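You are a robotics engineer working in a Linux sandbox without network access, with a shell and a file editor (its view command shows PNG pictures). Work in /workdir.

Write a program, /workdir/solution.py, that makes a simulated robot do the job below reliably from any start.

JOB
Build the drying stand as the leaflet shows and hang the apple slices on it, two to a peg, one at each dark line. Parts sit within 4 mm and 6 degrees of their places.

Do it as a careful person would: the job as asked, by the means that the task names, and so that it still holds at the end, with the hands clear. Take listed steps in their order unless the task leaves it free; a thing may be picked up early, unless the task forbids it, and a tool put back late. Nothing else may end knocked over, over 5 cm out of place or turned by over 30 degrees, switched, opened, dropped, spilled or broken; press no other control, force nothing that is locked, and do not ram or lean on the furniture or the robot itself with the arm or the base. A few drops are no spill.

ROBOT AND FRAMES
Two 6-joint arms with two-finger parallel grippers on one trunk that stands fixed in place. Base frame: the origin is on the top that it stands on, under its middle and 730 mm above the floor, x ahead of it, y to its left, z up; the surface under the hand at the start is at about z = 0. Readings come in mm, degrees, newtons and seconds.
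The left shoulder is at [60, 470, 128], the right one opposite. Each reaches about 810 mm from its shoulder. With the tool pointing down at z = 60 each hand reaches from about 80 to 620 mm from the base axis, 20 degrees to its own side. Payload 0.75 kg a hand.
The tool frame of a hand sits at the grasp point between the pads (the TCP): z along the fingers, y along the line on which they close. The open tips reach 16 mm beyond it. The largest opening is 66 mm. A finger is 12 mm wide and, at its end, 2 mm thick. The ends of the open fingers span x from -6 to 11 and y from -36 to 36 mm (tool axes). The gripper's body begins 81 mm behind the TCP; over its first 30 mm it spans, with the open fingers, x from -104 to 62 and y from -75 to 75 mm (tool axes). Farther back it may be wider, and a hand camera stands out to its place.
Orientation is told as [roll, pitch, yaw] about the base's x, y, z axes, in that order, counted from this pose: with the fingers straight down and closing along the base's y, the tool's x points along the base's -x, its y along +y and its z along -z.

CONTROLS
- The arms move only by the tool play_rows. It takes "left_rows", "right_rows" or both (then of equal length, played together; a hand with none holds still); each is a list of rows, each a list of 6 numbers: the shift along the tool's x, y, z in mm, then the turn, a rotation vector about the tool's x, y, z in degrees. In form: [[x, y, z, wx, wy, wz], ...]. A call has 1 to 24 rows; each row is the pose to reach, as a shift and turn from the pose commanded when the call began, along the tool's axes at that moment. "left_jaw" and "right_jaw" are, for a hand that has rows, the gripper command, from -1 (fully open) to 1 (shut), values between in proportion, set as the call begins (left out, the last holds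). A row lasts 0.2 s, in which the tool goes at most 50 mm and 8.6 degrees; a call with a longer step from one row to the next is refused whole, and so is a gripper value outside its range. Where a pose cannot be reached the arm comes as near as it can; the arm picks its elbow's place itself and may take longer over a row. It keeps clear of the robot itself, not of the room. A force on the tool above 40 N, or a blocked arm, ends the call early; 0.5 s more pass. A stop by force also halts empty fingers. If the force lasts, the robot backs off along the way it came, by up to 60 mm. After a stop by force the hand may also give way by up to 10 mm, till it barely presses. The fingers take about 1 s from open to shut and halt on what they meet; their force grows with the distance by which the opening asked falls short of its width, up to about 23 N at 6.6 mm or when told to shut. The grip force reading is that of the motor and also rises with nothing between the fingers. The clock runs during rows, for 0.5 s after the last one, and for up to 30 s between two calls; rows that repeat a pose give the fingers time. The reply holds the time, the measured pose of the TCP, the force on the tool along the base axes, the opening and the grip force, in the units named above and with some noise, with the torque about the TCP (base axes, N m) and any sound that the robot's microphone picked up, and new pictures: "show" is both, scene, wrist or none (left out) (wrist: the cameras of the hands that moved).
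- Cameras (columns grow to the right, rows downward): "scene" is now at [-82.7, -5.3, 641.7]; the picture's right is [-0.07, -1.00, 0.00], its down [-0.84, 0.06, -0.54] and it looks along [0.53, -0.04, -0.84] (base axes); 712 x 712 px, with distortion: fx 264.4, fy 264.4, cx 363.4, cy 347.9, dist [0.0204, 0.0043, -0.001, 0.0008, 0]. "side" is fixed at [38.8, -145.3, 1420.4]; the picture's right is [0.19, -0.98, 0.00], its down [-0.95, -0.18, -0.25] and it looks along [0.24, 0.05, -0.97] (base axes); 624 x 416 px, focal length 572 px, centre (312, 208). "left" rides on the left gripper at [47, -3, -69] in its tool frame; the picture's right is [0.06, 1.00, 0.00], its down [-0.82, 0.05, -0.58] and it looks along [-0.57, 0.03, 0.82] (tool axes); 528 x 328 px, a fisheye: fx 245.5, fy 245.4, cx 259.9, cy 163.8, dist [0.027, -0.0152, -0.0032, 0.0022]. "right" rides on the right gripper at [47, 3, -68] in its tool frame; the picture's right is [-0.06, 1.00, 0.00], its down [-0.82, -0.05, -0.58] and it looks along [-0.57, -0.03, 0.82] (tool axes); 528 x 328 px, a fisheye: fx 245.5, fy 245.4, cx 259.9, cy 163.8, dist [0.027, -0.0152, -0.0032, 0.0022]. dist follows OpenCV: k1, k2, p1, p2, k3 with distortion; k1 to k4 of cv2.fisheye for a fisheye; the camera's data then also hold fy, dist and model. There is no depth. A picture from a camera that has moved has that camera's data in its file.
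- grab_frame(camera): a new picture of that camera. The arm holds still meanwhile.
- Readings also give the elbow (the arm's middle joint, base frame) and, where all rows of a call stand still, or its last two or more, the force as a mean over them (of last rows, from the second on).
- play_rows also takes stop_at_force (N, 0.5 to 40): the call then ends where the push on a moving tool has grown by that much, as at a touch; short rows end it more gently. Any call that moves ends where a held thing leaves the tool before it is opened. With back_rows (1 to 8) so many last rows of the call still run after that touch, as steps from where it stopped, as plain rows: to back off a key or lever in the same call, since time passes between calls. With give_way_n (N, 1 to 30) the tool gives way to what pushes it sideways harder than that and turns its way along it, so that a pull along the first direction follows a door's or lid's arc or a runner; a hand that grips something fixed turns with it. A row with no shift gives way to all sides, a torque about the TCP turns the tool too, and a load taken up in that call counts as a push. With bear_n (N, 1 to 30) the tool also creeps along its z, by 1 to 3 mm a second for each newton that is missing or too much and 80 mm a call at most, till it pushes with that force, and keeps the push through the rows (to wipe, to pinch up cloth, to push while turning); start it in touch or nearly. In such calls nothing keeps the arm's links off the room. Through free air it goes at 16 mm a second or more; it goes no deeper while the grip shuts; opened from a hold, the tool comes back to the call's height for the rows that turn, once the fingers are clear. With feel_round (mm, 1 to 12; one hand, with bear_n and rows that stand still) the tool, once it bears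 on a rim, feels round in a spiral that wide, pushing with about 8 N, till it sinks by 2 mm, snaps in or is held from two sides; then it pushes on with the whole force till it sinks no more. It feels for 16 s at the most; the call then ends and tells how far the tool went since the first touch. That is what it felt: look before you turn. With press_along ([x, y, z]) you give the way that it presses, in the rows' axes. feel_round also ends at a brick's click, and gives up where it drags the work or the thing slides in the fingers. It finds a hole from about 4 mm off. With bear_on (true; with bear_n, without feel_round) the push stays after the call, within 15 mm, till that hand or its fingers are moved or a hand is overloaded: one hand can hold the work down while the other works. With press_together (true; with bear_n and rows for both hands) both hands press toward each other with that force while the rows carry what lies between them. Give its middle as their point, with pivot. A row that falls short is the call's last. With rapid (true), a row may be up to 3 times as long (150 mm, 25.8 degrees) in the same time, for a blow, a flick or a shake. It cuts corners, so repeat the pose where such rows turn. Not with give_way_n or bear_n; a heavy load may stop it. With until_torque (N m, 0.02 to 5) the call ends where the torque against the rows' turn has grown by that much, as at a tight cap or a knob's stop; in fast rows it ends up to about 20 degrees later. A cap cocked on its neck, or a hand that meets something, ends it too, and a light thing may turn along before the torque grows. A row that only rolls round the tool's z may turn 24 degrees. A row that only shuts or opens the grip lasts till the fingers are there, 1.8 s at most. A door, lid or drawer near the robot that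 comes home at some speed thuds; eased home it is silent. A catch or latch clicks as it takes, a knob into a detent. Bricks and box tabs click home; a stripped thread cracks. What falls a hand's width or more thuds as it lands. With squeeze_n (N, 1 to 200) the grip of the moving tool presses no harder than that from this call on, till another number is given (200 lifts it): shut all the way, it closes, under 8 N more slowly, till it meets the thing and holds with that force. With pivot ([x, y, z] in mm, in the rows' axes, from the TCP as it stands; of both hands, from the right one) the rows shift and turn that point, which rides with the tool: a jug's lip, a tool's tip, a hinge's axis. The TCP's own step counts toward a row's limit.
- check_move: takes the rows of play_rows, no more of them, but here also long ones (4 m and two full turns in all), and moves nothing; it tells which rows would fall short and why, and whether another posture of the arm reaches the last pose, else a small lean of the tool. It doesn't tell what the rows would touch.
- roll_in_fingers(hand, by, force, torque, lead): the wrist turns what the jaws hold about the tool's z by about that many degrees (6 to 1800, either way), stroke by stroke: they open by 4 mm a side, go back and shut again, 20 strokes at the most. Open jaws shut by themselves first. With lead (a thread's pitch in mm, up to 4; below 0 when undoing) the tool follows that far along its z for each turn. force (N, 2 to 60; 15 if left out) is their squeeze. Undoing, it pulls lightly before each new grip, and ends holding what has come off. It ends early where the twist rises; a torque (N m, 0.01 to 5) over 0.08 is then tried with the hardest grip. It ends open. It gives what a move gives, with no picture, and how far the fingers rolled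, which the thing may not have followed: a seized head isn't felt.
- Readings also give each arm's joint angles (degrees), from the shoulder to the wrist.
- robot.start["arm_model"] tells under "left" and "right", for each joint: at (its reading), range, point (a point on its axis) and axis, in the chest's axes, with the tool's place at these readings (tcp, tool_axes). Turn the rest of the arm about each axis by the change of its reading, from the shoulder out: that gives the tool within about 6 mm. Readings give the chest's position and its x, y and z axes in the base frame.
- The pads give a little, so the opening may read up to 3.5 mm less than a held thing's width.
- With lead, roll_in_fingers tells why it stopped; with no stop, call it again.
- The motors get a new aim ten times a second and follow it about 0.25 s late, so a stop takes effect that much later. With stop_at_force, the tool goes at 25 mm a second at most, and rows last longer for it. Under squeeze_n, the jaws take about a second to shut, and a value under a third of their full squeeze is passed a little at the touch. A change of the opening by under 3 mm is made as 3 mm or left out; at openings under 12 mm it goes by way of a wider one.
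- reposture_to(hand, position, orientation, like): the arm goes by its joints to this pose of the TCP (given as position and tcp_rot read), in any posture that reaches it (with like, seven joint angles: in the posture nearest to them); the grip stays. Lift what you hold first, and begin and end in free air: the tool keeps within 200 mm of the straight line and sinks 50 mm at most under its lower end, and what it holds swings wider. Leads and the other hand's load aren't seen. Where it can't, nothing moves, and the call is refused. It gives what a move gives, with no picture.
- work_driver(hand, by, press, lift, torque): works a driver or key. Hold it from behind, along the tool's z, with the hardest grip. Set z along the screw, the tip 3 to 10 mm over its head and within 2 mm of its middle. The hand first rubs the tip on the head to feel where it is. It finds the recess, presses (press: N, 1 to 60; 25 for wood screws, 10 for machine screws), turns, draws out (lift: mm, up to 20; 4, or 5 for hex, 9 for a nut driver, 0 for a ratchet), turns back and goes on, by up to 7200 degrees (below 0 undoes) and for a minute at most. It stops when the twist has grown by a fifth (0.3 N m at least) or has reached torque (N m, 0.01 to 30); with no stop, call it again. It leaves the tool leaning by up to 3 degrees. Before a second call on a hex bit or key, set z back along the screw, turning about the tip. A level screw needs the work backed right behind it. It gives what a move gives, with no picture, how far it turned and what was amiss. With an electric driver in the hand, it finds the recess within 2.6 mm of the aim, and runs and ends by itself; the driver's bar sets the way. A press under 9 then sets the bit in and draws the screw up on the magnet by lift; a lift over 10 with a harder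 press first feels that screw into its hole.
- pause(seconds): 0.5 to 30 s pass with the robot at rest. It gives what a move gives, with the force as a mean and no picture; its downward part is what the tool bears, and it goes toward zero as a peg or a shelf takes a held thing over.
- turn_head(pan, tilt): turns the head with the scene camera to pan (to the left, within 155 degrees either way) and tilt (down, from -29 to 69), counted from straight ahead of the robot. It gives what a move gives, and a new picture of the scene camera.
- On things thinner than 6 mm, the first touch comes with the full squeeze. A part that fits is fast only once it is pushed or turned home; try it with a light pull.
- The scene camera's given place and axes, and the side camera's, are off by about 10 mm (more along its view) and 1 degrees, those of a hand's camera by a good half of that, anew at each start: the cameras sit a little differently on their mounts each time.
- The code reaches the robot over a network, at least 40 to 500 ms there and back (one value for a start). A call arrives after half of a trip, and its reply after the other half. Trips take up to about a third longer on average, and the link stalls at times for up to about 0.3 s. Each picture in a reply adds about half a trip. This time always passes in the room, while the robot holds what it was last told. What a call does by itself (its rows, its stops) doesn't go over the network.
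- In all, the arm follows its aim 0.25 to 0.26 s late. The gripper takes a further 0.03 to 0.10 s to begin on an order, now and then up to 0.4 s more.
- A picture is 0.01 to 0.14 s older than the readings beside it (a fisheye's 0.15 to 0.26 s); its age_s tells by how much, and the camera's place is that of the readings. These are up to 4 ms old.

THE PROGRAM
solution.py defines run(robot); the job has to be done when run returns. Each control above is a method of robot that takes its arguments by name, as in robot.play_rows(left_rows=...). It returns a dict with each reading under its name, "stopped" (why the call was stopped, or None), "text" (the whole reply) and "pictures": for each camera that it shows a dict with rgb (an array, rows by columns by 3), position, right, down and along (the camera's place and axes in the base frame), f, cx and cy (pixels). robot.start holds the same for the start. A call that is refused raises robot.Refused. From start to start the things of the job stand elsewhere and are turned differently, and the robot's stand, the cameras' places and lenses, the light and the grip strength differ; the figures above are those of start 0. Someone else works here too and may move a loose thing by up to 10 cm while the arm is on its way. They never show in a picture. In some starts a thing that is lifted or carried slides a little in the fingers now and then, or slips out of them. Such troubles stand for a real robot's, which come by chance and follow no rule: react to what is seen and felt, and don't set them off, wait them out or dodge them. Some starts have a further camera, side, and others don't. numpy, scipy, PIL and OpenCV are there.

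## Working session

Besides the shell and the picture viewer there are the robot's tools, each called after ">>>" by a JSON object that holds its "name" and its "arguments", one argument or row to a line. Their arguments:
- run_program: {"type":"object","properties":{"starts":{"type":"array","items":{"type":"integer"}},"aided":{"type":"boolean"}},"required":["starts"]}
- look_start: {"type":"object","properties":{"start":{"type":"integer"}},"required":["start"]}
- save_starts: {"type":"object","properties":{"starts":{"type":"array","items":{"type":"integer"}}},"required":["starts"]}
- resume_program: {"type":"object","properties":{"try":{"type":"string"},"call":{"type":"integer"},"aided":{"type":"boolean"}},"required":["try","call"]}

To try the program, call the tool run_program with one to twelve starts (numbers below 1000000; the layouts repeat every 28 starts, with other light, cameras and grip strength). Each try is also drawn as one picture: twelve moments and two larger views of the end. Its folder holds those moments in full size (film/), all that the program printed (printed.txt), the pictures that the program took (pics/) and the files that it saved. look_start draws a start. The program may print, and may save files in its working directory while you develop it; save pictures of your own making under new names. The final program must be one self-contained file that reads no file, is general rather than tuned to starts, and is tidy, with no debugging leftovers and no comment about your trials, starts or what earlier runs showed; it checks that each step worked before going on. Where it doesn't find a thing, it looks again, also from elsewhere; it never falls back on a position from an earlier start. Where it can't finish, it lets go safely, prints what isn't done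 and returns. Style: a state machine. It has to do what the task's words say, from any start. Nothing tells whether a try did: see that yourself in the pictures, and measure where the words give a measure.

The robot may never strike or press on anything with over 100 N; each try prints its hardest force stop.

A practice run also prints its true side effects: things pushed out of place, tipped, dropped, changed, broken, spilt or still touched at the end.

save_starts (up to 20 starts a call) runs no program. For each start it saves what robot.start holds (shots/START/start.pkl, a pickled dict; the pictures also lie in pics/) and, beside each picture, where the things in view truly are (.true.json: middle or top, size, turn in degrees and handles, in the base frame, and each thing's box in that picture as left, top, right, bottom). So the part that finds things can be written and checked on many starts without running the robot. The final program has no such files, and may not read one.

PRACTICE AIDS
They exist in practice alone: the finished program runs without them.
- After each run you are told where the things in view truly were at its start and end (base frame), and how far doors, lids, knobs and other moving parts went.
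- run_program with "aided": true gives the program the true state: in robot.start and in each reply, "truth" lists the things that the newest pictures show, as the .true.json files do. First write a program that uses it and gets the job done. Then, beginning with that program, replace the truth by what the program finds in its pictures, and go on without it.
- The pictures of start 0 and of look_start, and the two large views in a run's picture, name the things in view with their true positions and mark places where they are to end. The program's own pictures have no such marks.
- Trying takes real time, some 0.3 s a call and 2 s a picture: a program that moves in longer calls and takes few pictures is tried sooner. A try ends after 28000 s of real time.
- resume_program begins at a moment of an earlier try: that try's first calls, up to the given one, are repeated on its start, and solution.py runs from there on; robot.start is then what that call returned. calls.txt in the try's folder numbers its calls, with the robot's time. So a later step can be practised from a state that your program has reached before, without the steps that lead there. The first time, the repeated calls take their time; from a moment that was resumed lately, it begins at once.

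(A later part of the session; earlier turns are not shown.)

```bash
cd /workdir; cat src/c_vision.py src/d_world.py
```

```text
from b_shapes import *

# ---------------------------------------------------------------- pictures and edges

def tint(rgb):
    logs = np.log(rgb + 5)
    return np.stack([logs[..., 0] - logs[..., 1], logs[..., 2] - logs[..., 1],
                     0.4 * np.log((rgb.mean(-1) + 5) / 88)], -1)


def sample(image, pixels):
    """The image's values at these pixels, interpolated."""
    flat = pixels.astype(np.float32).reshape(len(pixels), -1, 2)
    values = cv2.remap(image, flat, None, cv2.INTER_LINEAR, borderMode=cv2.BORDER_REPLICATE)
    return values.reshape(pixels.shape[:-1] + image.shape[2:])


class Picture:
    """A picture with its lens, and a mask of what the robot hides in it."""

    def __init__(self, data):
        self.rgb = np.asarray(data["rgb"], np.float32)
        self.focal = np.array([data["f"], data.get("fy", data["f"])])
        self.centre = np.array([data["cx"], data["cy"]])
        self.lens = np.array(data.get("dist", np.zeros(5)), float)
        self.fisheye = data.get("model") == "fisheye"
        left, _, right = np.linalg.svd(np.c_[data["right"], data["down"], data["along"]])
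        self.pose = frame(left @ right, data["position"])
        self.hidden = np.zeros(self.rgb.shape[:2], np.uint8)
        self.blurred = {}

    def tints(self, blur):
        if blur not in self.blurred:
            self.blurred[blur] = tint(cv2.GaussianBlur(self.rgb, (0, 0), blur)).astype(np.float32)
        return self.blurred[blur]

    def pixels(self, points):
        """Where points of the camera's frame show."""
        k = self.lens
        if self.fisheye:
            radius = np.linalg.norm(points[..., :2], axis=-1, keepdims=True) + 1e-9
            angle = np.arctan2(radius, points[..., 2:])
            flat = points[..., :2] / radius * angle * np.polyval([*k[3::-1], 1], np.minimum(angle, 1.3) ** 2)
        else:
            flat = points[..., :2] / np.maximum(points[..., 2:], 1e-3)
            square = np.minimum((flat ** 2).sum(-1, keepdims=True), 5)
            flat = (flat * (np.polyval([k[4], k[1], k[0], 1], square) + 2 * (flat @ k[[3, 2]])[..., None])
                    + square * k[[3, 2]])
        return flat * self.focal + self.centre

    def rays(self, pixels):
        flat = (pixels - self.centre) / self.focal
        for _ in range(5):
            size = np.linalg.norm(flat, axis=-1, keepdims=True) + 1e-9
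            rays = np.concatenate([flat, size / np.tan(size) if self.fisheye else np.ones_like(size)], -1)
            flat = flat + (pixels - self.pixels(rays)) / self.focal
        return unit(rays)

    def shows(self, points):
        """Which points of the camera's frame lie in the picture, clear of the mask."""
        pixels = self.pixels(points)
        clipped = np.clip(pixels, 4, np.array(self.hidden.shape[::-1]) - 5)
        inside = (points[..., Z] > 8) & (clipped == pixels).all(-1)
        if self.fisheye:
            inside &= np.linalg.norm(pixels - self.centre, axis=-1) < self.hidden.shape[1] / 2 - 12
        return inside & (self.hidden[clipped[..., 1].astype(int), clipped[..., 0].astype(int)] == 0)

    def hide_fingers(self, view, opening):
        mask = np.zeros_like(self.hidden)
        height, width = mask.shape
        for side, corners in itertools.product((-1, 1), FINGER_HIDES):
            corners = on_finger(corners, side, opening)
            rim = np.concatenate([np.linspace(a, b, 8) for a, b in zip(corners[:-1], corners[1:])])
            rim = self.pixels(carry(view, rim))
            rim = np.r_[rim, [(width / 2 + side * width, 2 * height), (rim[0, 0], 2 * height)]]
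            cv2.fillPoly(mask, [rim.astype(np.int32)], 1)
        self.hidden |= cv2.dilate(mask, np.ones((7, 7), np.uint8))


def cast(bodies, rays, shrink=0):
    """For rays of the camera: the depth and the number of the first body met (-1 for none)."""
    depth, first = np.full(len(rays), np.inf), np.full(len(rays), -1)
    for number, (shape, view) in enumerate(bodies):
        middle = carry(view, [shape.middle])[0]
        near = np.nonzero(middle @ middle - np.maximum(rays @ middle, 0) ** 2 < shape.size ** 2)[0]
        if len(near):
            reach = shape.cast(inverse(view)[:3, 3], rays[near] @ view[:3, :3], shrink)
            closer = reach < depth[near]
            depth[near[closer]], first[near[closer]] = reach[closer], number
    return depth, first


class Edges:
    """The edge points that a picture should show of the first bodies of a list.

    Each has a normal that points out of its colour, the step in tint expected across it,
    and its motion in the picture for a twist of its body.
    """

    def __init__(self, picture, bodies, count):
        self.picture = picture
        parts = [self.project(number, *bodies[number]) for number in range(count)]
        self.body, self.piece, colour, points, self.pixels, self.normal, marked, self.motion = [
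            np.concatenate(column) for column in zip(*parts)]
        self.range = np.linalg.norm(points, axis=1)
        clear = cast(bodies, unit(points), 0.25)[0] > self.range - 0.3
        inner, outer = [cast(bodies, picture.rays(self.pixels + side * self.normal))[1] for side in (-1.5, 1.5)]
        flip = ~marked & (inner != self.body)
        self.normal[flip] *= -1
        clear &= ~flip | (outer == self.body)
        beyond = np.where(marked, self.body, np.where(flip, inner, outer))
        self.step = TINTS[colour] - TINTS[np.array([shape.colour for shape, _ in bodies] + [TABLE])[beyond]]
        for name in ("body", "piece", "pixels", "normal", "motion", "range", "step"):
            setattr(self, name, getattr(self, name)[clear])
        self.contrast = np.linalg.norm(self.step, axis=1)
        self.across = np.einsum("ni,nij->nj", self.normal, self.motion)

    def project(self, number, shape, view):
        points, along, valid = shape.outline(inverse(view)[:3, 3])
        seen, rotation = carry(view, points), view[:3, :3]
        pixels = self.picture.pixels(seen)
        tangent = self.picture.pixels(seen + along @ rotation.T * 0.1) - pixels
        stride = np.maximum(1, np.round(0.25 / (np.linalg.norm(tangent, axis=1) + 1e-6))).astype(int)
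        keep = valid & self.picture.shows(seen) & (np.arange(len(points)) % stride == 0)
        points, seen, pixels, inward = points[keep], seen[keep], pixels[keep], shape.inward[keep]
        slide = np.stack([self.picture.pixels(seen + 0.01 * axis) - pixels for axis in rotation.T], 2) / 0.01
        normal = unit(tangent[keep]) @ np.array([[0, 1.0], [-1, 0]])
        normal[np.einsum("ni,nij,nj->n", normal, slide, inward) > 0] *= -1
        return (np.full(len(points), number), shape.piece[keep] + 1000 * number, shape.colours[keep], seen, pixels,
                normal, inward.any(1), np.concatenate([slide, np.cross(points[:, None], slide)], 2))

    def agreement(self, step):
        """From 0 to 1: how well steps in tint (points, tries, 3) fit the expected ones."""
        signed = np.einsum("nmc,nc->nm", step, self.step) / (0.45 * self.contrast ** 2 + 1e-6)[:, None]
        plain = np.exp(-(step[..., :2] ** 2).sum(-1) / 0.09)
        return np.where(self.contrast[:, None] > 0.1, np.clip(signed, 0, 1), plain)

    def measure(self, reach):
        """The offset along each normal to the best edge within reach, and that edge's strength."""
        steps = np.arange(-reach - 2.5, reach + 2.6, 0.5)
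        tangent = self.normal @ np.array([[0, -1.0], [1, 0]])
        grid = (self.pixels[:, None, None] + steps[:, None, None] * self.normal[:, None, None]
                + np.array([-1.5, -0.5, 0.5, 1.5])[:, None] * tangent[:, None, None])
        profile = sample(self.picture.rgb, grid).mean(2)
        slope = np.linalg.norm(profile[:, 6:-2] - profile[:, 2:-6], axis=2)
        tints = tint(profile)
        strength = (slope * self.agreement(tints[:, :-8] - tints[:, 8:]))[:, 1:-1]
        before, at, after, steps = slope[:, :-2], slope[:, 1:-1], slope[:, 2:], steps[5:-5]
        strength = strength * ((at >= before) & (at > after))
        best = (np.sqrt(strength) * np.exp(-(steps / reach) ** 2)).argmax(1)
        before, at, after, strength = [a[np.arange(len(best)), best] for a in (before, at, after, strength)]
        return steps[best] + np.clip((before - after) / np.minimum(before + after - 2 * at, -1e-6) / 4, -0.3, 0.3), strength

    def crowded(self):
        """Which points have a parallel edge close by that could be taken for them."""
        a, b = cKDTree(self.pixels).query_pairs(5.5, output_type="ndarray").T
        facing = (self.normal[a] * self.normal[b]).sum(1)
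        apart = abs(((self.pixels[a] - self.pixels[b]) * self.normal[a]).sum(1))
        close = (abs(facing) > 0.9) & (apart > 0.8) & (apart < 3.5)
        crowded = np.zeros(len(self.pixels), bool)
        for one, other in ((a, b), (b, a)):
            alike = (self.step[one] * self.step[other]).sum(1) * facing > 0.3 * self.contrast[one] ** 2
            crowded[one[close & (alike | (self.contrast[one] < 0.1))]] = True
        return crowded

    def search(self, root):
        """Random search, from coarse to fine, for the bodies' twists; root @ root.T is their covariance."""
        pick = np.nonzero(self.contrast > 0.1)[0]
        pick = pick[::max(1, len(pick) // 200)]
        if len(pick) < 8:
            return np.zeros(len(root))
        motion = self.motion[pick] @ root.reshape(-1, 6, len(root))[self.body[pick]]
        sizes, ways = np.linalg.eigh(np.einsum("nia,nib->ab", motion, motion) / len(pick))
        sizes, ways = np.sqrt(np.maximum(sizes[-7:], 1e-9)), ways[:, -7:]
        motion, normal = motion @ ways, self.normal[pick, None]
        expected = self.step[pick] / (0.6 * self.contrast[pick, None] ** 2)
        tries = np.r_[[0 * sizes], RANDOM.normal(0, 1.2, (1500, len(sizes)))]
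        for scale in (8, 4, 4, 2, 2, 1, 1):
            if scale > sizes[-1]:
                continue
            tints = self.picture.tints(0.4 + 0.5 * scale)
            pixels = self.pixels[pick, None] + np.swapaxes(motion @ tries.T, 1, 2)
            step = sample(tints, pixels - (scale + 0.5) * normal) - sample(tints, pixels + (scale + 0.5) * normal)
            score = np.clip(np.einsum("nmc,nc->nm", step, expected), -0.3, 1).mean(0) - 0.004 * (tries ** 2).sum(1)
            best = tries[np.argsort(-score)[:20]]
            jitter = RANDOM.normal(size=(500, len(sizes))) * np.minimum(0.5, 0.45 * scale / sizes)
            tries = np.r_[best, np.repeat(best, 25, 0) + jitter]
        return root @ ways @ tries[0]

    def information(self, offset, weight, count):
        """The normal equations for the bodies' twists. Each model edge may be off as a whole by a little."""
        rows = np.zeros((len(offset), count, 6))
        rows[np.arange(len(offset)), self.body] = self.across
        rows = np.c_[rows.reshape(len(offset), -1), offset]
        member = np.unique(self.piece)[:, None] == self.piece
        bias = 0.2 ** 2 + (0.12 * self.picture.focal[0] * member.sum(1) / (member @ self.range)) ** 2
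        sums = member @ (rows * weight[:, None])
        normal = rows.T * weight @ rows - sums.T / (1 / bias + member @ weight) @ sums
        return normal[:-1, :-1], normal[:-1, -1]
from c_vision import *

# ---------------------------------------------------------------- what is known of the room

STRAY = spread(0.6, 0.15)
ARM_ERROR = np.r_[np.array([1, 1, 1, 1.3, 1.6, 2]) * DEG, np.full(12, 0.4 * DEG), np.full(6, 0.3),
                  1, 1, 1, np.full(3, 0.3 * DEG), np.sqrt(np.diag(STRAY))]
MODEL_ERROR = spread(0.08, 0.06)
IN_PLACE = 0.55


class World:
    """A Kalman filter over the arms' errors and the poses of cameras and things, each on its parent."""

    def __init__(self):
        self.cov, self.slot = np.zeros((0, 0)), {}
        self.parent, self.seat = {}, {}
        self.head, self.wall, self.joints, self.opening = np.eye(4), np.inf, {}, {}
        self.error = {hand: np.zeros(len(ARM_ERROR)) for hand in HANDS}
        for hand in HANDS:
            self.reset(hand, np.diag(ARM_ERROR ** 2))

    def reset(self, name, cov):
        if name not in self.slot:
            self.slot[name] = slice(len(self.cov), len(self.cov) + len(cov))
            self.cov = np.pad(self.cov, (0, len(cov)))
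        slot = self.slot[name]
        self.cov[slot] = self.cov[:, slot] = 0
        self.cov[slot, slot] = cov

    def put(self, name, parent, seat, cov):
        """Takes it that a thing sits so on its parent (None for the table)."""
        self.parent[name], self.seat[name] = parent, seat
        self.reset(name, cov)

    def loosen(self, name, cov):
        end = self.slot[name].stop
        self.cov[end - 6:end, end - 6:end] += cov

    def forget(self, name):
        for child in self.children(name):
            self.forget(child)
        del self.parent[name], self.seat[name]

    def children(self, name):
        return [child for child in self.things() if self.parent[child] == name]

    def family(self, name):
        return [name] + [member for child in self.children(name) for member in self.family(child)]

    def things(self):
        return [name for name in self.seat if kind_of(name) in SHAPES]

    def read_joints(self, hand, joints):
        """The arm's unmodelled error fades, and a new one grows, as it moves on."""
        if hand in self.joints:
            distance, angle = gap(forward(hand, self.joints[hand]), forward(hand, joints))
            kept, end = np.exp(-(distance + 3.5 * angle) / 150), self.slot[hand].stop
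            self.error[hand] = np.r_[self.error[hand][:-6], kept * self.error[hand][-6:]]
            self.cov[end - 6:end] *= kept
            self.cov[:, end - 6:end] *= kept
            self.loosen(hand, (1 - kept ** 2) * STRAY)
        self.joints[hand] = joints

    @staticmethod
    def error_terms(hand, joints):
        return np.hstack([np.diag(term) for term in (np.ones(6), np.sin(joints), np.cos(joints), sag(hand, joints))])

    def true_tool(self, hand, joints):
        """Where the tool truly is when the joints read so."""
        error, stand = self.error[hand], shift(*SHOULDER[hand])
        tool = forward(hand, joints + self.error_terms(hand, joints) @ error[:-12])
        return stand @ twist(error[-12:-6]) @ inverse(stand) @ tool @ twist(error[-6:])

    def joints_for(self, hand, tool):
        """What the joints must read for the tool to be truly there."""
        joints = solve(hand, tool)
        for _ in range(4):
            step = np.linalg.solve(jacobian(hand, joints) + 1e-9 * np.eye(6),
                                   untwist(inverse(self.true_tool(hand, joints)) @ tool))
            joints = joints + np.clip(step, -0.3, 0.3)
        return joints

    def pose(self, name):
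        if name in HANDS:
            return self.true_tool(name, self.joints[name])
        if name in (None, "head"):
            return self.head if name else np.eye(4)
        return self.pose(self.parent[name]) @ self.seat[name]

    def poses(self, names):
        known = {}

        def pose(name):
            if name not in known:
                known[name] = pose(self.parent[name]) @ self.seat[name] if name in self.seat else self.pose(name)
            return known[name]

        return [pose(name) for name in names]

    def sensitivity(self, name):
        """The twist of a pose, in its own frame, for each error of the filter."""
        if name in self.seat:
            matrix = adjoint(inverse(self.seat[name])) @ self.sensitivity(self.parent[name])
            matrix[:, self.slot[name]] = np.eye(6)
            return matrix
        matrix = np.zeros((6, len(self.cov)))
        if name in HANDS:
            joints = self.joints[name]
            stand = inverse(forward(name, joints)) @ shift(*SHOULDER[name])
            matrix[:, self.slot[name]] = np.c_[jacobian(name, joints) @ self.error_terms(name, joints),
                                               adjoint(stand), np.eye(6)]
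        return matrix

    def relative_sensitivity(self, names, base):
        own, (base_pose, *poses) = self.sensitivity(base), self.poses([base] + names)
        return np.concatenate([self.sensitivity(name) - adjoint(inverse(pose) @ base_pose) @ own
                               for name, pose in zip(names, poses)])

    def doubt(self, name, base, point=(0, 0, 0)):
        """Standard deviations of a thing's point and of its turn (degrees) in its own axes, as seen from base."""
        matrix = adjoint(shift(*np.negative(point))) @ self.relative_sensitivity([name], base)
        return np.sqrt(np.diag(matrix @ self.cov @ matrix.T)) / np.repeat([1, DEG], 3)

    def state(self):
        return dict(self.parent), dict(self.seat), dict(self.error), dict(self.slot), self.cov.copy()

    def restore(self, state):
        *tables, cov = state
        self.parent, self.seat, self.error, self.slot = map(dict, tables)
        self.cov = cov.copy()

    def correct(self, state, change):
        _, seats, errors, _, _ = state
        self.seat = {name: seat @ twist(change[self.slot[name]]) for name, seat in seats.items()}
        self.error = {hand: error + change[self.slot[hand]] for hand, error in errors.items()}

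    def arm_bodies(self, hand):
        tool = self.pose(hand)
        frames = links(hand, solve(hand, tool))
        return [(gripper_shape(round(self.opening[hand])), tool), (UPPER_ARM_SHAPE, frames[1]), (FOREARM_SHAPE, frames[2])]

    def bodies(self, camera, names):
        """Shapes and poses in the camera's frame: first those named, then all that may hide them."""
        names = names + [name for name in self.things() if name not in names]
        eye, *poses = self.poses([camera] + names)
        bodies = [(open_fingers_shape(self.opening[name]) if name in HANDS else SHAPES[kind_of(name)], pose)
                  for name, pose in zip(names, poses)]
        bodies += [body for hand in self.joints if hand != self.parent[camera] for body in self.arm_bodies(hand)]
        return [(shape, inverse(eye) @ pose) for shape, pose in bodies]

    def match(self, camera, picture, names, least=IN_PLACE):
        """Fits the things to the picture and learns from those that show where they should.

        Returns, for each thing with enough of its edges in view, the share of them that was found.
        """
        start, count = self.state(), len(names)
        matrix = self.relative_sensitivity(names, camera)
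        prior = matrix @ self.cov @ matrix.T + np.kron(np.eye(count), MODEL_ERROR)
        edges = Edges(picture, self.bodies(camera, names), count)
        if len(edges.body) < 8:
            return {}
        firmness = np.linalg.inv(prior)
        gain = self.cov @ matrix.T @ firmness
        change, support, trusted = gain @ edges.search(np.linalg.cholesky(prior)), {}, np.ones(count)
        for reach in (5, 3, 2, 2):
            self.correct(start, change)
            edges = Edges(picture, self.bodies(camera, names), count)
            if len(edges.body) < 8:
                self.restore(start)
                return {}
            offset, strength = edges.measure(reach)
            worth = np.minimum(strength / 25, 1) ** 2 * np.where(edges.crowded(), 0.1, 1) / 0.5 ** 2
            so_far, residual = matrix @ change, offset
            for _ in range(4):
                weight = worth * trusted[edges.body] / (1 + (residual / (0.3 * reach)) ** 2) ** 1.5
                normal, right = edges.information(offset, weight, count)
                twists = np.linalg.solve(normal + firmness, right + normal @ so_far)
                residual = offset - (edges.across * (twists - so_far).reshape(count, 6)[edges.body]).sum(1)
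            change = gain @ twists
            if reach == 2:
                due = np.bincount(edges.body, np.clip(edges.contrast / 0.35, 0.1, 1), count)
                found = np.clip(edges.contrast / 0.35, 0.1, 1) * (abs(residual) < 1.2) * (strength > 10)
                share = np.bincount(edges.body, found, count) / np.maximum(due, 1e-6)
                trusted = (share >= least) * trusted
                support = {name: share[i] for i, name in enumerate(names) if due[i] >= 6}
        self.correct(start, change)
        self.cov = self.cov - gain @ (prior - np.linalg.inv(normal + firmness)) @ gain.T
        self.cov = (self.cov + self.cov.T) / 2
        return support

    def choose(self, camera, picture, name, parent, seats, cov):
        """Tries a thing, with all that it bears, on each of these seats and keeps the best fit."""
        start, best = self.state(), (-1, None, {})
        for seat in seats:
            self.restore(start)
            self.put(name, parent, seat, cov)
            support = self.match(camera, picture, self.family(name), 0.3)
            best = max(best, (sum(support.values()), self.state(), support), key=lambda entry: entry[0])
        self.restore(best[1])
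        return best[2]
```

```bash
cd /workdir; cat src/e_search.py src/f_plan.py src/g_arms.py
```

```text
from d_world import *

# ---------------------------------------------------------------- finding things afresh

MORE_TINTS = ((BLUE, (-0.3, 0.36, 0.05)), (PEEL, (0.9, -0.15, -0.05)), (BLACK, (-0.04, 0.12, -0.12)))
LOOKALIKES = {WOOD: (SHADE, FLESH), FLESH: (PEEL, WOOD), BLUE: (FLESH, PEEL), BROWN: (WOOD, SHADE)}


class Search:
    """Finds things anywhere in a picture by their colours; what is known already is blanked out."""

    def __init__(self, picture, eye):
        self.picture, self.eye = picture, eye
        tints = picture.tints(0.6)
        table = np.linalg.norm((tints - TINTS[TABLE])[..., :2], axis=-1) < 0.15
        tints = tints + TINTS[TABLE] - np.median(tints[table] if table.any() else TINTS[:1], 0)
        colours, samples = zip(*enumerate(TINTS), *MORE_TINTS)
        self.colours = np.array(colours)[np.argmin([((tints - np.float32(s)) ** 2).sum(-1) for s in samples], 0)]
        self.open = picture.hidden == 0

    def pixels(self, points):
        return self.picture.pixels(carry(inverse(self.eye), points))

    def on_level(self, pixels, height):
        rays = self.picture.rays(pixels) @ self.eye[:3, :3].T
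        return self.eye[:3, 3] + rays * ((height - self.eye[Z, 3]) / np.minimum(rays[:, Z], -0.05))[:, None]

    def patch(self, colour, least):
        """Where the larger patches of a colour would lie on the table."""
        mask = cv2.morphologyEx(((self.colours == colour) & self.open).astype(np.uint8), cv2.MORPH_OPEN, np.ones((7, 7)))
        _, labels, stats, _ = cv2.connectedComponentsWithStats(mask)
        areas = stats[:, cv2.CC_STAT_AREA] * (np.arange(len(stats)) > 0)
        rows, columns = np.nonzero((areas > max(200, least * areas.max()))[labels])
        return self.on_level(np.c_[columns, rows], 0)[:, :2].astype(np.float32)

    def table_outline(self):
        """The corners of the table top, as far as the picture shows it."""
        return cv2.boxPoints(cv2.minAreaRect(self.patch(TABLE, 0.05)))

    def leaflet(self):
        """The leaflet's pose, from the long edge of its white face that is nearest to the camera."""
        spots = self.patch(WHITE, 0.3)
        if not len(spots):
            return None
        corners = cv2.approxPolyDP(cv2.convexHull(spots), 8, True)[:, 0]
        a, b = max(zip(corners, np.roll(corners, -1, 0)), key=lambda ends: ends[0][Y] - ends[1][Y])
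        half = SHAPES["leaflet"].bounds[1]
        return shift(*b) @ turn(Z, np.arctan2(*(b - a)[::-1])) @ shift(-half[X], half[Y])

    def keep_to(self, outline):
        rows, columns = np.mgrid[:self.open.shape[0]:4, :self.open.shape[1]:4]
        spots = self.on_level(np.c_[columns.ravel(), rows.ravel()], 0)
        inside = (inside_outline(outline, spots) > 15).reshape(rows.shape).astype(np.uint8)
        self.open &= cv2.resize(inside, self.open.shape[::-1]) > 0

    def blank(self, shape, pose):
        mask = np.zeros(self.open.shape, np.uint8)
        for box in shape.hull:
            corners = self.pixels(carry(pose, list(itertools.product(*box.T))))
            cv2.fillConvexPoly(mask, cv2.convexHull(np.clip(corners, -3000, 3000).round().astype(np.int32)), 1)
        self.open &= cv2.dilate(mask, np.ones((3, 3))) == 0

    def find(self, shape, lying, count=1):
        """The best places (score, pose) for a shape that lies so on the table, shifted and turned on it."""
        own = (self.colours == shape.colour) & self.open
        odds = (own + np.float32(0.6) * np.isin(self.colours, LOOKALIKES[shape.colour]) * self.open
                - (self.colours == TABLE) * (self.picture.hidden == 0))
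        rows, columns = np.nonzero(own)
        if len(rows) < 10:
            return []
        middle = carry(lying, [shape.middle])[0]
        lying = shift(-middle[X], -middle[Y]) @ lying
        points = carry(lying, np.r_[shape.filling(80), RANDOM.choice(shape.points, 80)])
        yaws, shown = RANDOM.uniform(-np.pi, np.pi, 5000), RANDOM.choice(points, 5000)
        seeds = self.on_level(RANDOM.choice(np.c_[columns, rows], 5000), shown[:, Z])
        tries = np.c_[(seeds - carry(turn(Z, yaws), shown[:, None])[:, 0])[:, :2], yaws * shape.size]
        for scale in (25, 15, 10, 6, 3, 2, 1):
            poses = shift(tries[:, X], tries[:, Y]) @ turn(Z, tries[:, 2] / shape.size)
            score = sample(cv2.GaussianBlur(odds, (0, 0), 0.6 + 0.1 * scale), self.pixels(carry(poses, points))).mean(1)
            best = distinct(tries[:, :2], score, 1.5 * scale if scale > 1 else 25, 25)
            tries = np.r_[tries[best], np.repeat(tries[best], 30, 0) + RANDOM.normal(0, scale, (30 * len(best), 3))]
        return [(score[i], poses[i] @ lying) for i in best[:count]]


def distinct(places, scores, apart, count):
    """The numbers of the best scores whose places lie apart from each other."""
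    chosen, scores = [], scores.copy()
    while len(chosen) < count and scores.max() > -np.inf:
        chosen.append(scores.argmax())
        scores[np.linalg.norm(places - places[chosen[-1]], axis=1) < apart] = -np.inf
    return chosen


def inside_outline(outline, points):
    """How far points lie inside each side of a convex outline, at the least."""
    sides = unit(np.roll(outline, 1, 0) - outline) @ np.array([[0, 1.0], [-1, 0]])
    sides *= np.sign(((outline.mean(0) - outline) * sides).sum(1))[:, None]
    return ((points[..., None, :2] - outline) * sides).sum(-1).min(-1)
from e_search import *

# ---------------------------------------------------------------- planning moves

ROOMY = 40
TRAVEL_MARGIN = 22
JOINT_LEVERS = np.array([500, 500, 400, 150, 200, 100])
BODY_BALLS = np.array([(x, y, -88, 22) for x in (-15, 15) for y in (-60, -30, 0, 30, 60)]
                      + [(-5, 0, -120, 38), (0, 0, -160, 46), (0, 0, -200, 48), (-90, 0, -118, 34),
                         (-50, 0, -125, 25), (52, 0, -78, 19), (42, 0, -100, 24)], float)
LINK_BALLS = {1: np.array([(0, 0, z, 50) for z in (215, 290)], float),
              2: np.array([(x, 0, 0, 50) for x in (0, 60, 120, 180, 240)], float)}


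def gripper_balls(opening):
    """Balls (x, y, z, radius) that fill the gripper."""
    balls = [(22, 17, -52, 12)]
    for depth in (1.5, 7, 15, 26, 41, 59, 76):
        (x0, x1), y = finger_section(depth)
        radius = np.ptp(y) / 2
        balls += [(x, np.mean(y), 16 - depth, radius) for x in np.linspace(x0 + radius, x1 - radius, 3)]
    balls = np.array(balls) + (0, opening / 2, 0, 0)
    return np.r_[balls, balls * (1, -1, 1, 1), BODY_BALLS]


def load_balls(shape, seat):
    """Balls that cover a held thing."""
    size = np.ptp(shape.bounds, axis=0)
    counts = np.ceil(size / max(size.min(), 12) - 0.3).astype(int)
    cells = (np.array(list(np.ndindex(*counts))) + 0.5) * size / counts + shape.bounds[0]
    return np.c_[carry(seat, cells), np.full(len(cells), 0.7 * (size / counts).max())]


class Space:
    """The free room of one arm, with its fingers opened so far and with what it holds."""

    def __init__(self, world, hand, opening, ignore=(), other_arm=True):
        self.hand, self.wall = hand, world.wall
        held = world.children(hand)
        self.balls = np.concatenate([gripper_balls(opening)] + [
            load_balls(SHAPES[kind_of(name)], world.seat[name]) for name in held if name not in ignore])
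        names = [name for name in world.things() if name not in held and name not in ignore]
        self.bodies = [(SHAPES[kind_of(name)], pose) for name, pose in zip(names, world.poses(names))]
        self.bodies += [(TRUNK_SHAPE, np.eye(4))] + (world.arm_bodies(OTHER[hand]) if other_arm else [])

    def clearance(self, joints):
        """For each posture: the least distance to anything, ROOMY at the most."""
        frames = links(self.hand, joints)
        parts = [(frames[-1], self.balls)] + [(frames[link], balls) for link, balls in LINK_BALLS.items()]
        centres = np.concatenate([carry(pose, balls[:, :3]) for pose, balls in parts], -2)
        radii = np.concatenate([balls[:, 3] for _, balls in parts]) + 0 * centres[..., Z]
        free = np.minimum(np.minimum(centres[..., Z], self.wall - centres[..., X]) - radii, ROOMY)
        for shape, pose in self.bodies:
            local = carry(inverse(pose), centres)
            near = np.maximum(shape.bounds[0] - local, local - shape.bounds[1]).max(-1) < radii + free
            free[near] = np.minimum(free[near], shape.distance(local[near]) - radii[near])
        return free.min(-1)

    def route(self, start, goal):
        """Postures from start to goal with free straight ways between them; None if there are none."""
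        ends = np.array([start, goal])
        slack = np.minimum(self.clearance(ends), TRAVEL_MARGIN) - 2
        tools = forward(self.hand, ends)
        raised = solve(self.hand, np.concatenate([shift(z=np.array([40, 90, 160])) @ tools[:, None],
                                                  tools[:, None] @ shift(z=np.array([-40, -90]))], 1)).reshape(-1, 6)
        for count, widening in ((0, 0.15), (60, 0.15), (300, 0.1), (300, 0.02)):
            blend = start + RANDOM.uniform(0, 1, (count, 1)) * (goal - start)
            nodes = np.r_[raised, blend + RANDOM.normal((0, -15, 0, 0, 0, 0), (20, 20, 20, 15, 20, 30), (count, 6)) * DEG]
            nodes = np.r_[ends, nodes[(leeway(nodes) > 0) & (self.clearance(nodes) > TRAVEL_MARGIN)]]
            costs, proved = 30 + np.linalg.norm((nodes[:, None] - nodes) * JOINT_LEVERS, axis=-1), set()
            for _ in range(150):
                lengths, before = dijkstra(costs, indices=0, return_predecessors=True)
                if np.isinf(lengths[1]):
                    break
                chain = [1]
                while chain[0]:
                    chain.insert(0, before[chain[0]])
                for a, b in set(zip(chain, chain[1:])) - proved:
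                    if not self.passable(nodes[a], nodes[b], ends, slack, widening):
                        costs[a, b] = np.inf
                        break
                    proved.add((a, b))
                else:
                    return nodes[chain]
        return None

    def passable(self, a, b, ends, slack, widening):
        """The margin may be smaller only near the ends of the whole route."""
        way = np.linspace(a, b, int(np.linalg.norm((b - a) * JOINT_LEVERS) / 12) + 2)
        from_ends = np.linalg.norm((way[:, None] - ends) * JOINT_LEVERS, axis=-1)
        return (self.clearance(way) >= np.minimum((slack + widening * from_ends).min(1), TRAVEL_MARGIN)).all()
from f_plan import *

# ---------------------------------------------------------------- moving and looking

FRICTION = np.array([0.3, 0.5, 0.38, 0.16, 0.12, 0.3]) * DEG
STILL = 0.12 / JOINT_LEVERS
OPEN = 66
CAMERA_MOUNT = spread((3.6, 3.6, 6.5), 0.4)
HEAD_MOUNT = spread((7, 7, 12), 0.8)


class Trouble(Exception):
    """A step did not go as planned."""


def read_tool(reply, hand):
    rotation = Rotation.from_euler("xyz", reply[hand + "_tcp_rot"], degrees=True).as_matrix()
    return frame(rotation, reply[hand + "_position"]) @ TOOL_DOWN


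class Drive:
    """Learns how far each soft joint stays off its command: by a bias, and by friction against its way."""

    def __init__(self, hand):
        self.hand, self.command, self.aim, self.way = hand, None, None, np.zeros(6)
        self.play = np.c_[np.zeros(6), FRICTION]
        self.cov = np.tile(np.diag([0.3, 0.08]) ** 2 * DEG ** 2, (6, 1, 1))

    def command_for(self, joints, way):
        return joints - sag(self.hand, joints) - self.play[:, 0] + way * self.play[:, 1]

    def learn(self, before, after, moving):
        travel = abs(after - before) + 0.3 * np.linalg.norm(after - before)
        self.cov += np.diag([1, 0.03]) * (0.025 * DEG + 0.3 * DEG * np.sqrt(np.minimum(travel, 0.5)))[:, None, None] ** 2
        rows = np.c_[np.ones(6), -self.way]
        surprise = self.command_for(after, self.way) - self.command
        lever = np.einsum("jab,jb->ja", self.cov, rows)
        gain = moving[:, None] * lever / ((lever * rows).sum(1) + (0.08 * DEG) ** 2)[:, None]
        self.play += gain * surprise[:, None]
        self.play[:, 1] = np.clip(self.play[:, 1], 0.2 * FRICTION, 3 * FRICTION)
        self.cov -= gain[:, :, None] * lever[:, None]


class Body:
    """The robot's arms, grippers and cameras, in terms of where the tools truly are."""

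    def __init__(self, robot, world):
        self.robot, self.world = robot, world
        self.drives = {hand: Drive(hand) for hand in HANDS}
        self.read(robot.start)

    def read(self, reply):
        self.reply = reply
        for hand in HANDS:
            self.world.read_joints(hand, solve(hand, read_tool(reply, hand)))
            self.world.opening[hand] = reply[hand + "_grip_width"]

    def anchor(self, hand, joints):
        """Commands a posture outright, so that the command is known again."""
        drive = self.drives[hand]
        command = drive.command_for(joints, 0)
        tool = forward(hand, command)
        angles = Rotation.from_matrix((tool @ TOOL_DOWN)[:3, :3]).as_euler("xyz", degrees=True)
        self.read(self.robot.reposture_to(hand=hand, position=tool[:3, 3].tolist(), orientation=angles.tolist(),
                                          like=np.insert(command * MIRROR[hand] / DEG, 2, 0).tolist()))
        drive.command, drive.aim, drive.way = command, joints, np.zeros(6)

    def play(self, hand, commands, **options):
        drive = self.drives[hand]
        for first in range(0, len(commands), 24):
            part = np.array(commands[first:first + 24])
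            rows = [untwist(step) / np.repeat([1, DEG], 3) for step in inverse(forward(hand, drive.command)) @ forward(hand, part)]
            self.read(self.robot.play_rows(**{hand + "_rows": np.array(rows).tolist()},
                                           **(options if first + 24 >= len(commands) else {})))
            drive.command = part[-1]
            if self.reply["stopped"] or "out of reach" in self.reply["text"]:
                drive.command = None
                raise Trouble(f"the {hand} arm was stopped: {self.reply['stopped'] or 'out of reach'}")

    def follow(self, hand, postures, speed, free=True, **options):
        """Moves through postures, as the joints should read them, by at most speed mm in a row.

        A free move starts from where the arm is and teaches its drive; one in contact goes on from the last aim.
        """
        drive = self.drives[hand]
        if drive.command is None:
            self.anchor(hand, self.world.joints[hand])
        before = self.world.joints[hand]
        commands, moving = [drive.command], np.zeros(6, bool)
        for last, joints in zip([before if free else drive.aim, *postures], postures):
            if leeway(joints) < -4:
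                raise Trouble(f"the {hand} arm can't reach there")
            moving |= abs(joints - last) > STILL
            drive.way = np.where(abs(joints - last) > STILL, np.sign(joints - last), drive.way * moving)
            commands.append(drive.command_for(joints, drive.way))
        drive.aim = postures[-1]
        self.play(hand, paced(hand, np.array(commands), speed) + [commands[-1]] * 2, **options)
        if free:
            drive.learn(before, self.world.joints[hand], moving)

    def slide(self, hand, tool, speed=12, free=True, **options):
        """Moves the tool straight to a pose."""
        start = self.world.true_tool(hand, self.world.joints[hand] if free else self.drives[hand].aim)
        self.follow(hand, [self.world.joints_for(hand, pose) for pose in between(start, tool)], speed, free, **options)

    def settle(self, hand, tool, spot=np.eye(4), within=(0.7, 0.7, 1.2)):
        """Slides to a pose and corrects what the soft joints leave, till a spot of the tool is within so many mm."""
        for attempt in range(10):
            miss = untwist(inverse(tool @ spot) @ self.world.pose(hand) @ spot)
            if max(np.linalg.norm(miss[:3] / within), np.linalg.norm(miss[3:]) / (0.6 * DEG)) < 1 + attempt / 10:
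                break
            self.slide(hand, tool)

    def travel(self, hand, tool, ignore=(), **options):
        """Moves the tool to a pose on a way that keeps clear of everything."""
        world = self.world
        space = Space(world, hand, world.opening[hand], ignore)
        route = space.route(solve(hand, world.pose(hand)), solve(hand, tool))
        if route is None:
            raise Trouble(f"the {hand} arm finds no free way")
        way = np.concatenate([np.linspace(a, b, int(abs(b - a).max() / 0.15) + 2)[1:] for a, b in zip(route, route[1:])])
        self.follow(hand, [world.joints_for(hand, pose) for pose in forward(hand, way)],
                    28 if world.children(hand) else 40, **options)

    def relax(self, hand):
        """Takes the pull off the joints, so that the arm stays where it is."""
        self.drives[hand].aim = self.world.joints[hand]
        self.follow(hand, [self.world.joints[hand]], 12, False)

    def grip(self, hand, opening, squeeze=200):
        self.play(hand, [self.drives[hand].command] * 5, squeeze_n=squeeze, **{hand + "_jaw": max(1 - 2 * opening / OPEN, -1)})

    def picture(self, camera):
        """A picture from the head, or from a hand that stands still."""
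        if camera == "scene":
            picture = Picture(self.robot.grab_frame(camera=camera)["pictures"][camera])
            self.world.head = picture.pose
            return picture
        hand = self.world.parent[camera]
        self.play(hand, [self.drives[hand].command], show="wrist")
        picture = Picture(self.reply["pictures"][hand])
        picture.hide_fingers(inverse(self.world.seat[camera]), self.world.opening[hand])
        return picture


def paced(hand, commands, speed):
    """Rows along a path of commands that start and end gently."""
    tools = forward(hand, commands)
    steps = [max(distance, 6.5 * angle, 1e-6) for distance, angle in map(gap, tools, tools[1:])]
    along = np.r_[0, np.cumsum(np.maximum(steps, abs(np.diff(commands, axis=0)).max(1) * 200))]
    count = int(np.ceil(along[-1] / speed)) + 2 * (along[-1] > 2 * speed)
    strides = np.minimum(np.minimum(np.arange(1, count + 1), np.arange(count, 0, -1)) / 3, 1)
    marks = np.cumsum(strides) / strides.sum() * along[-1]
    return list(np.stack([np.interp(marks, along, column) for column in commands.T], 1))
```

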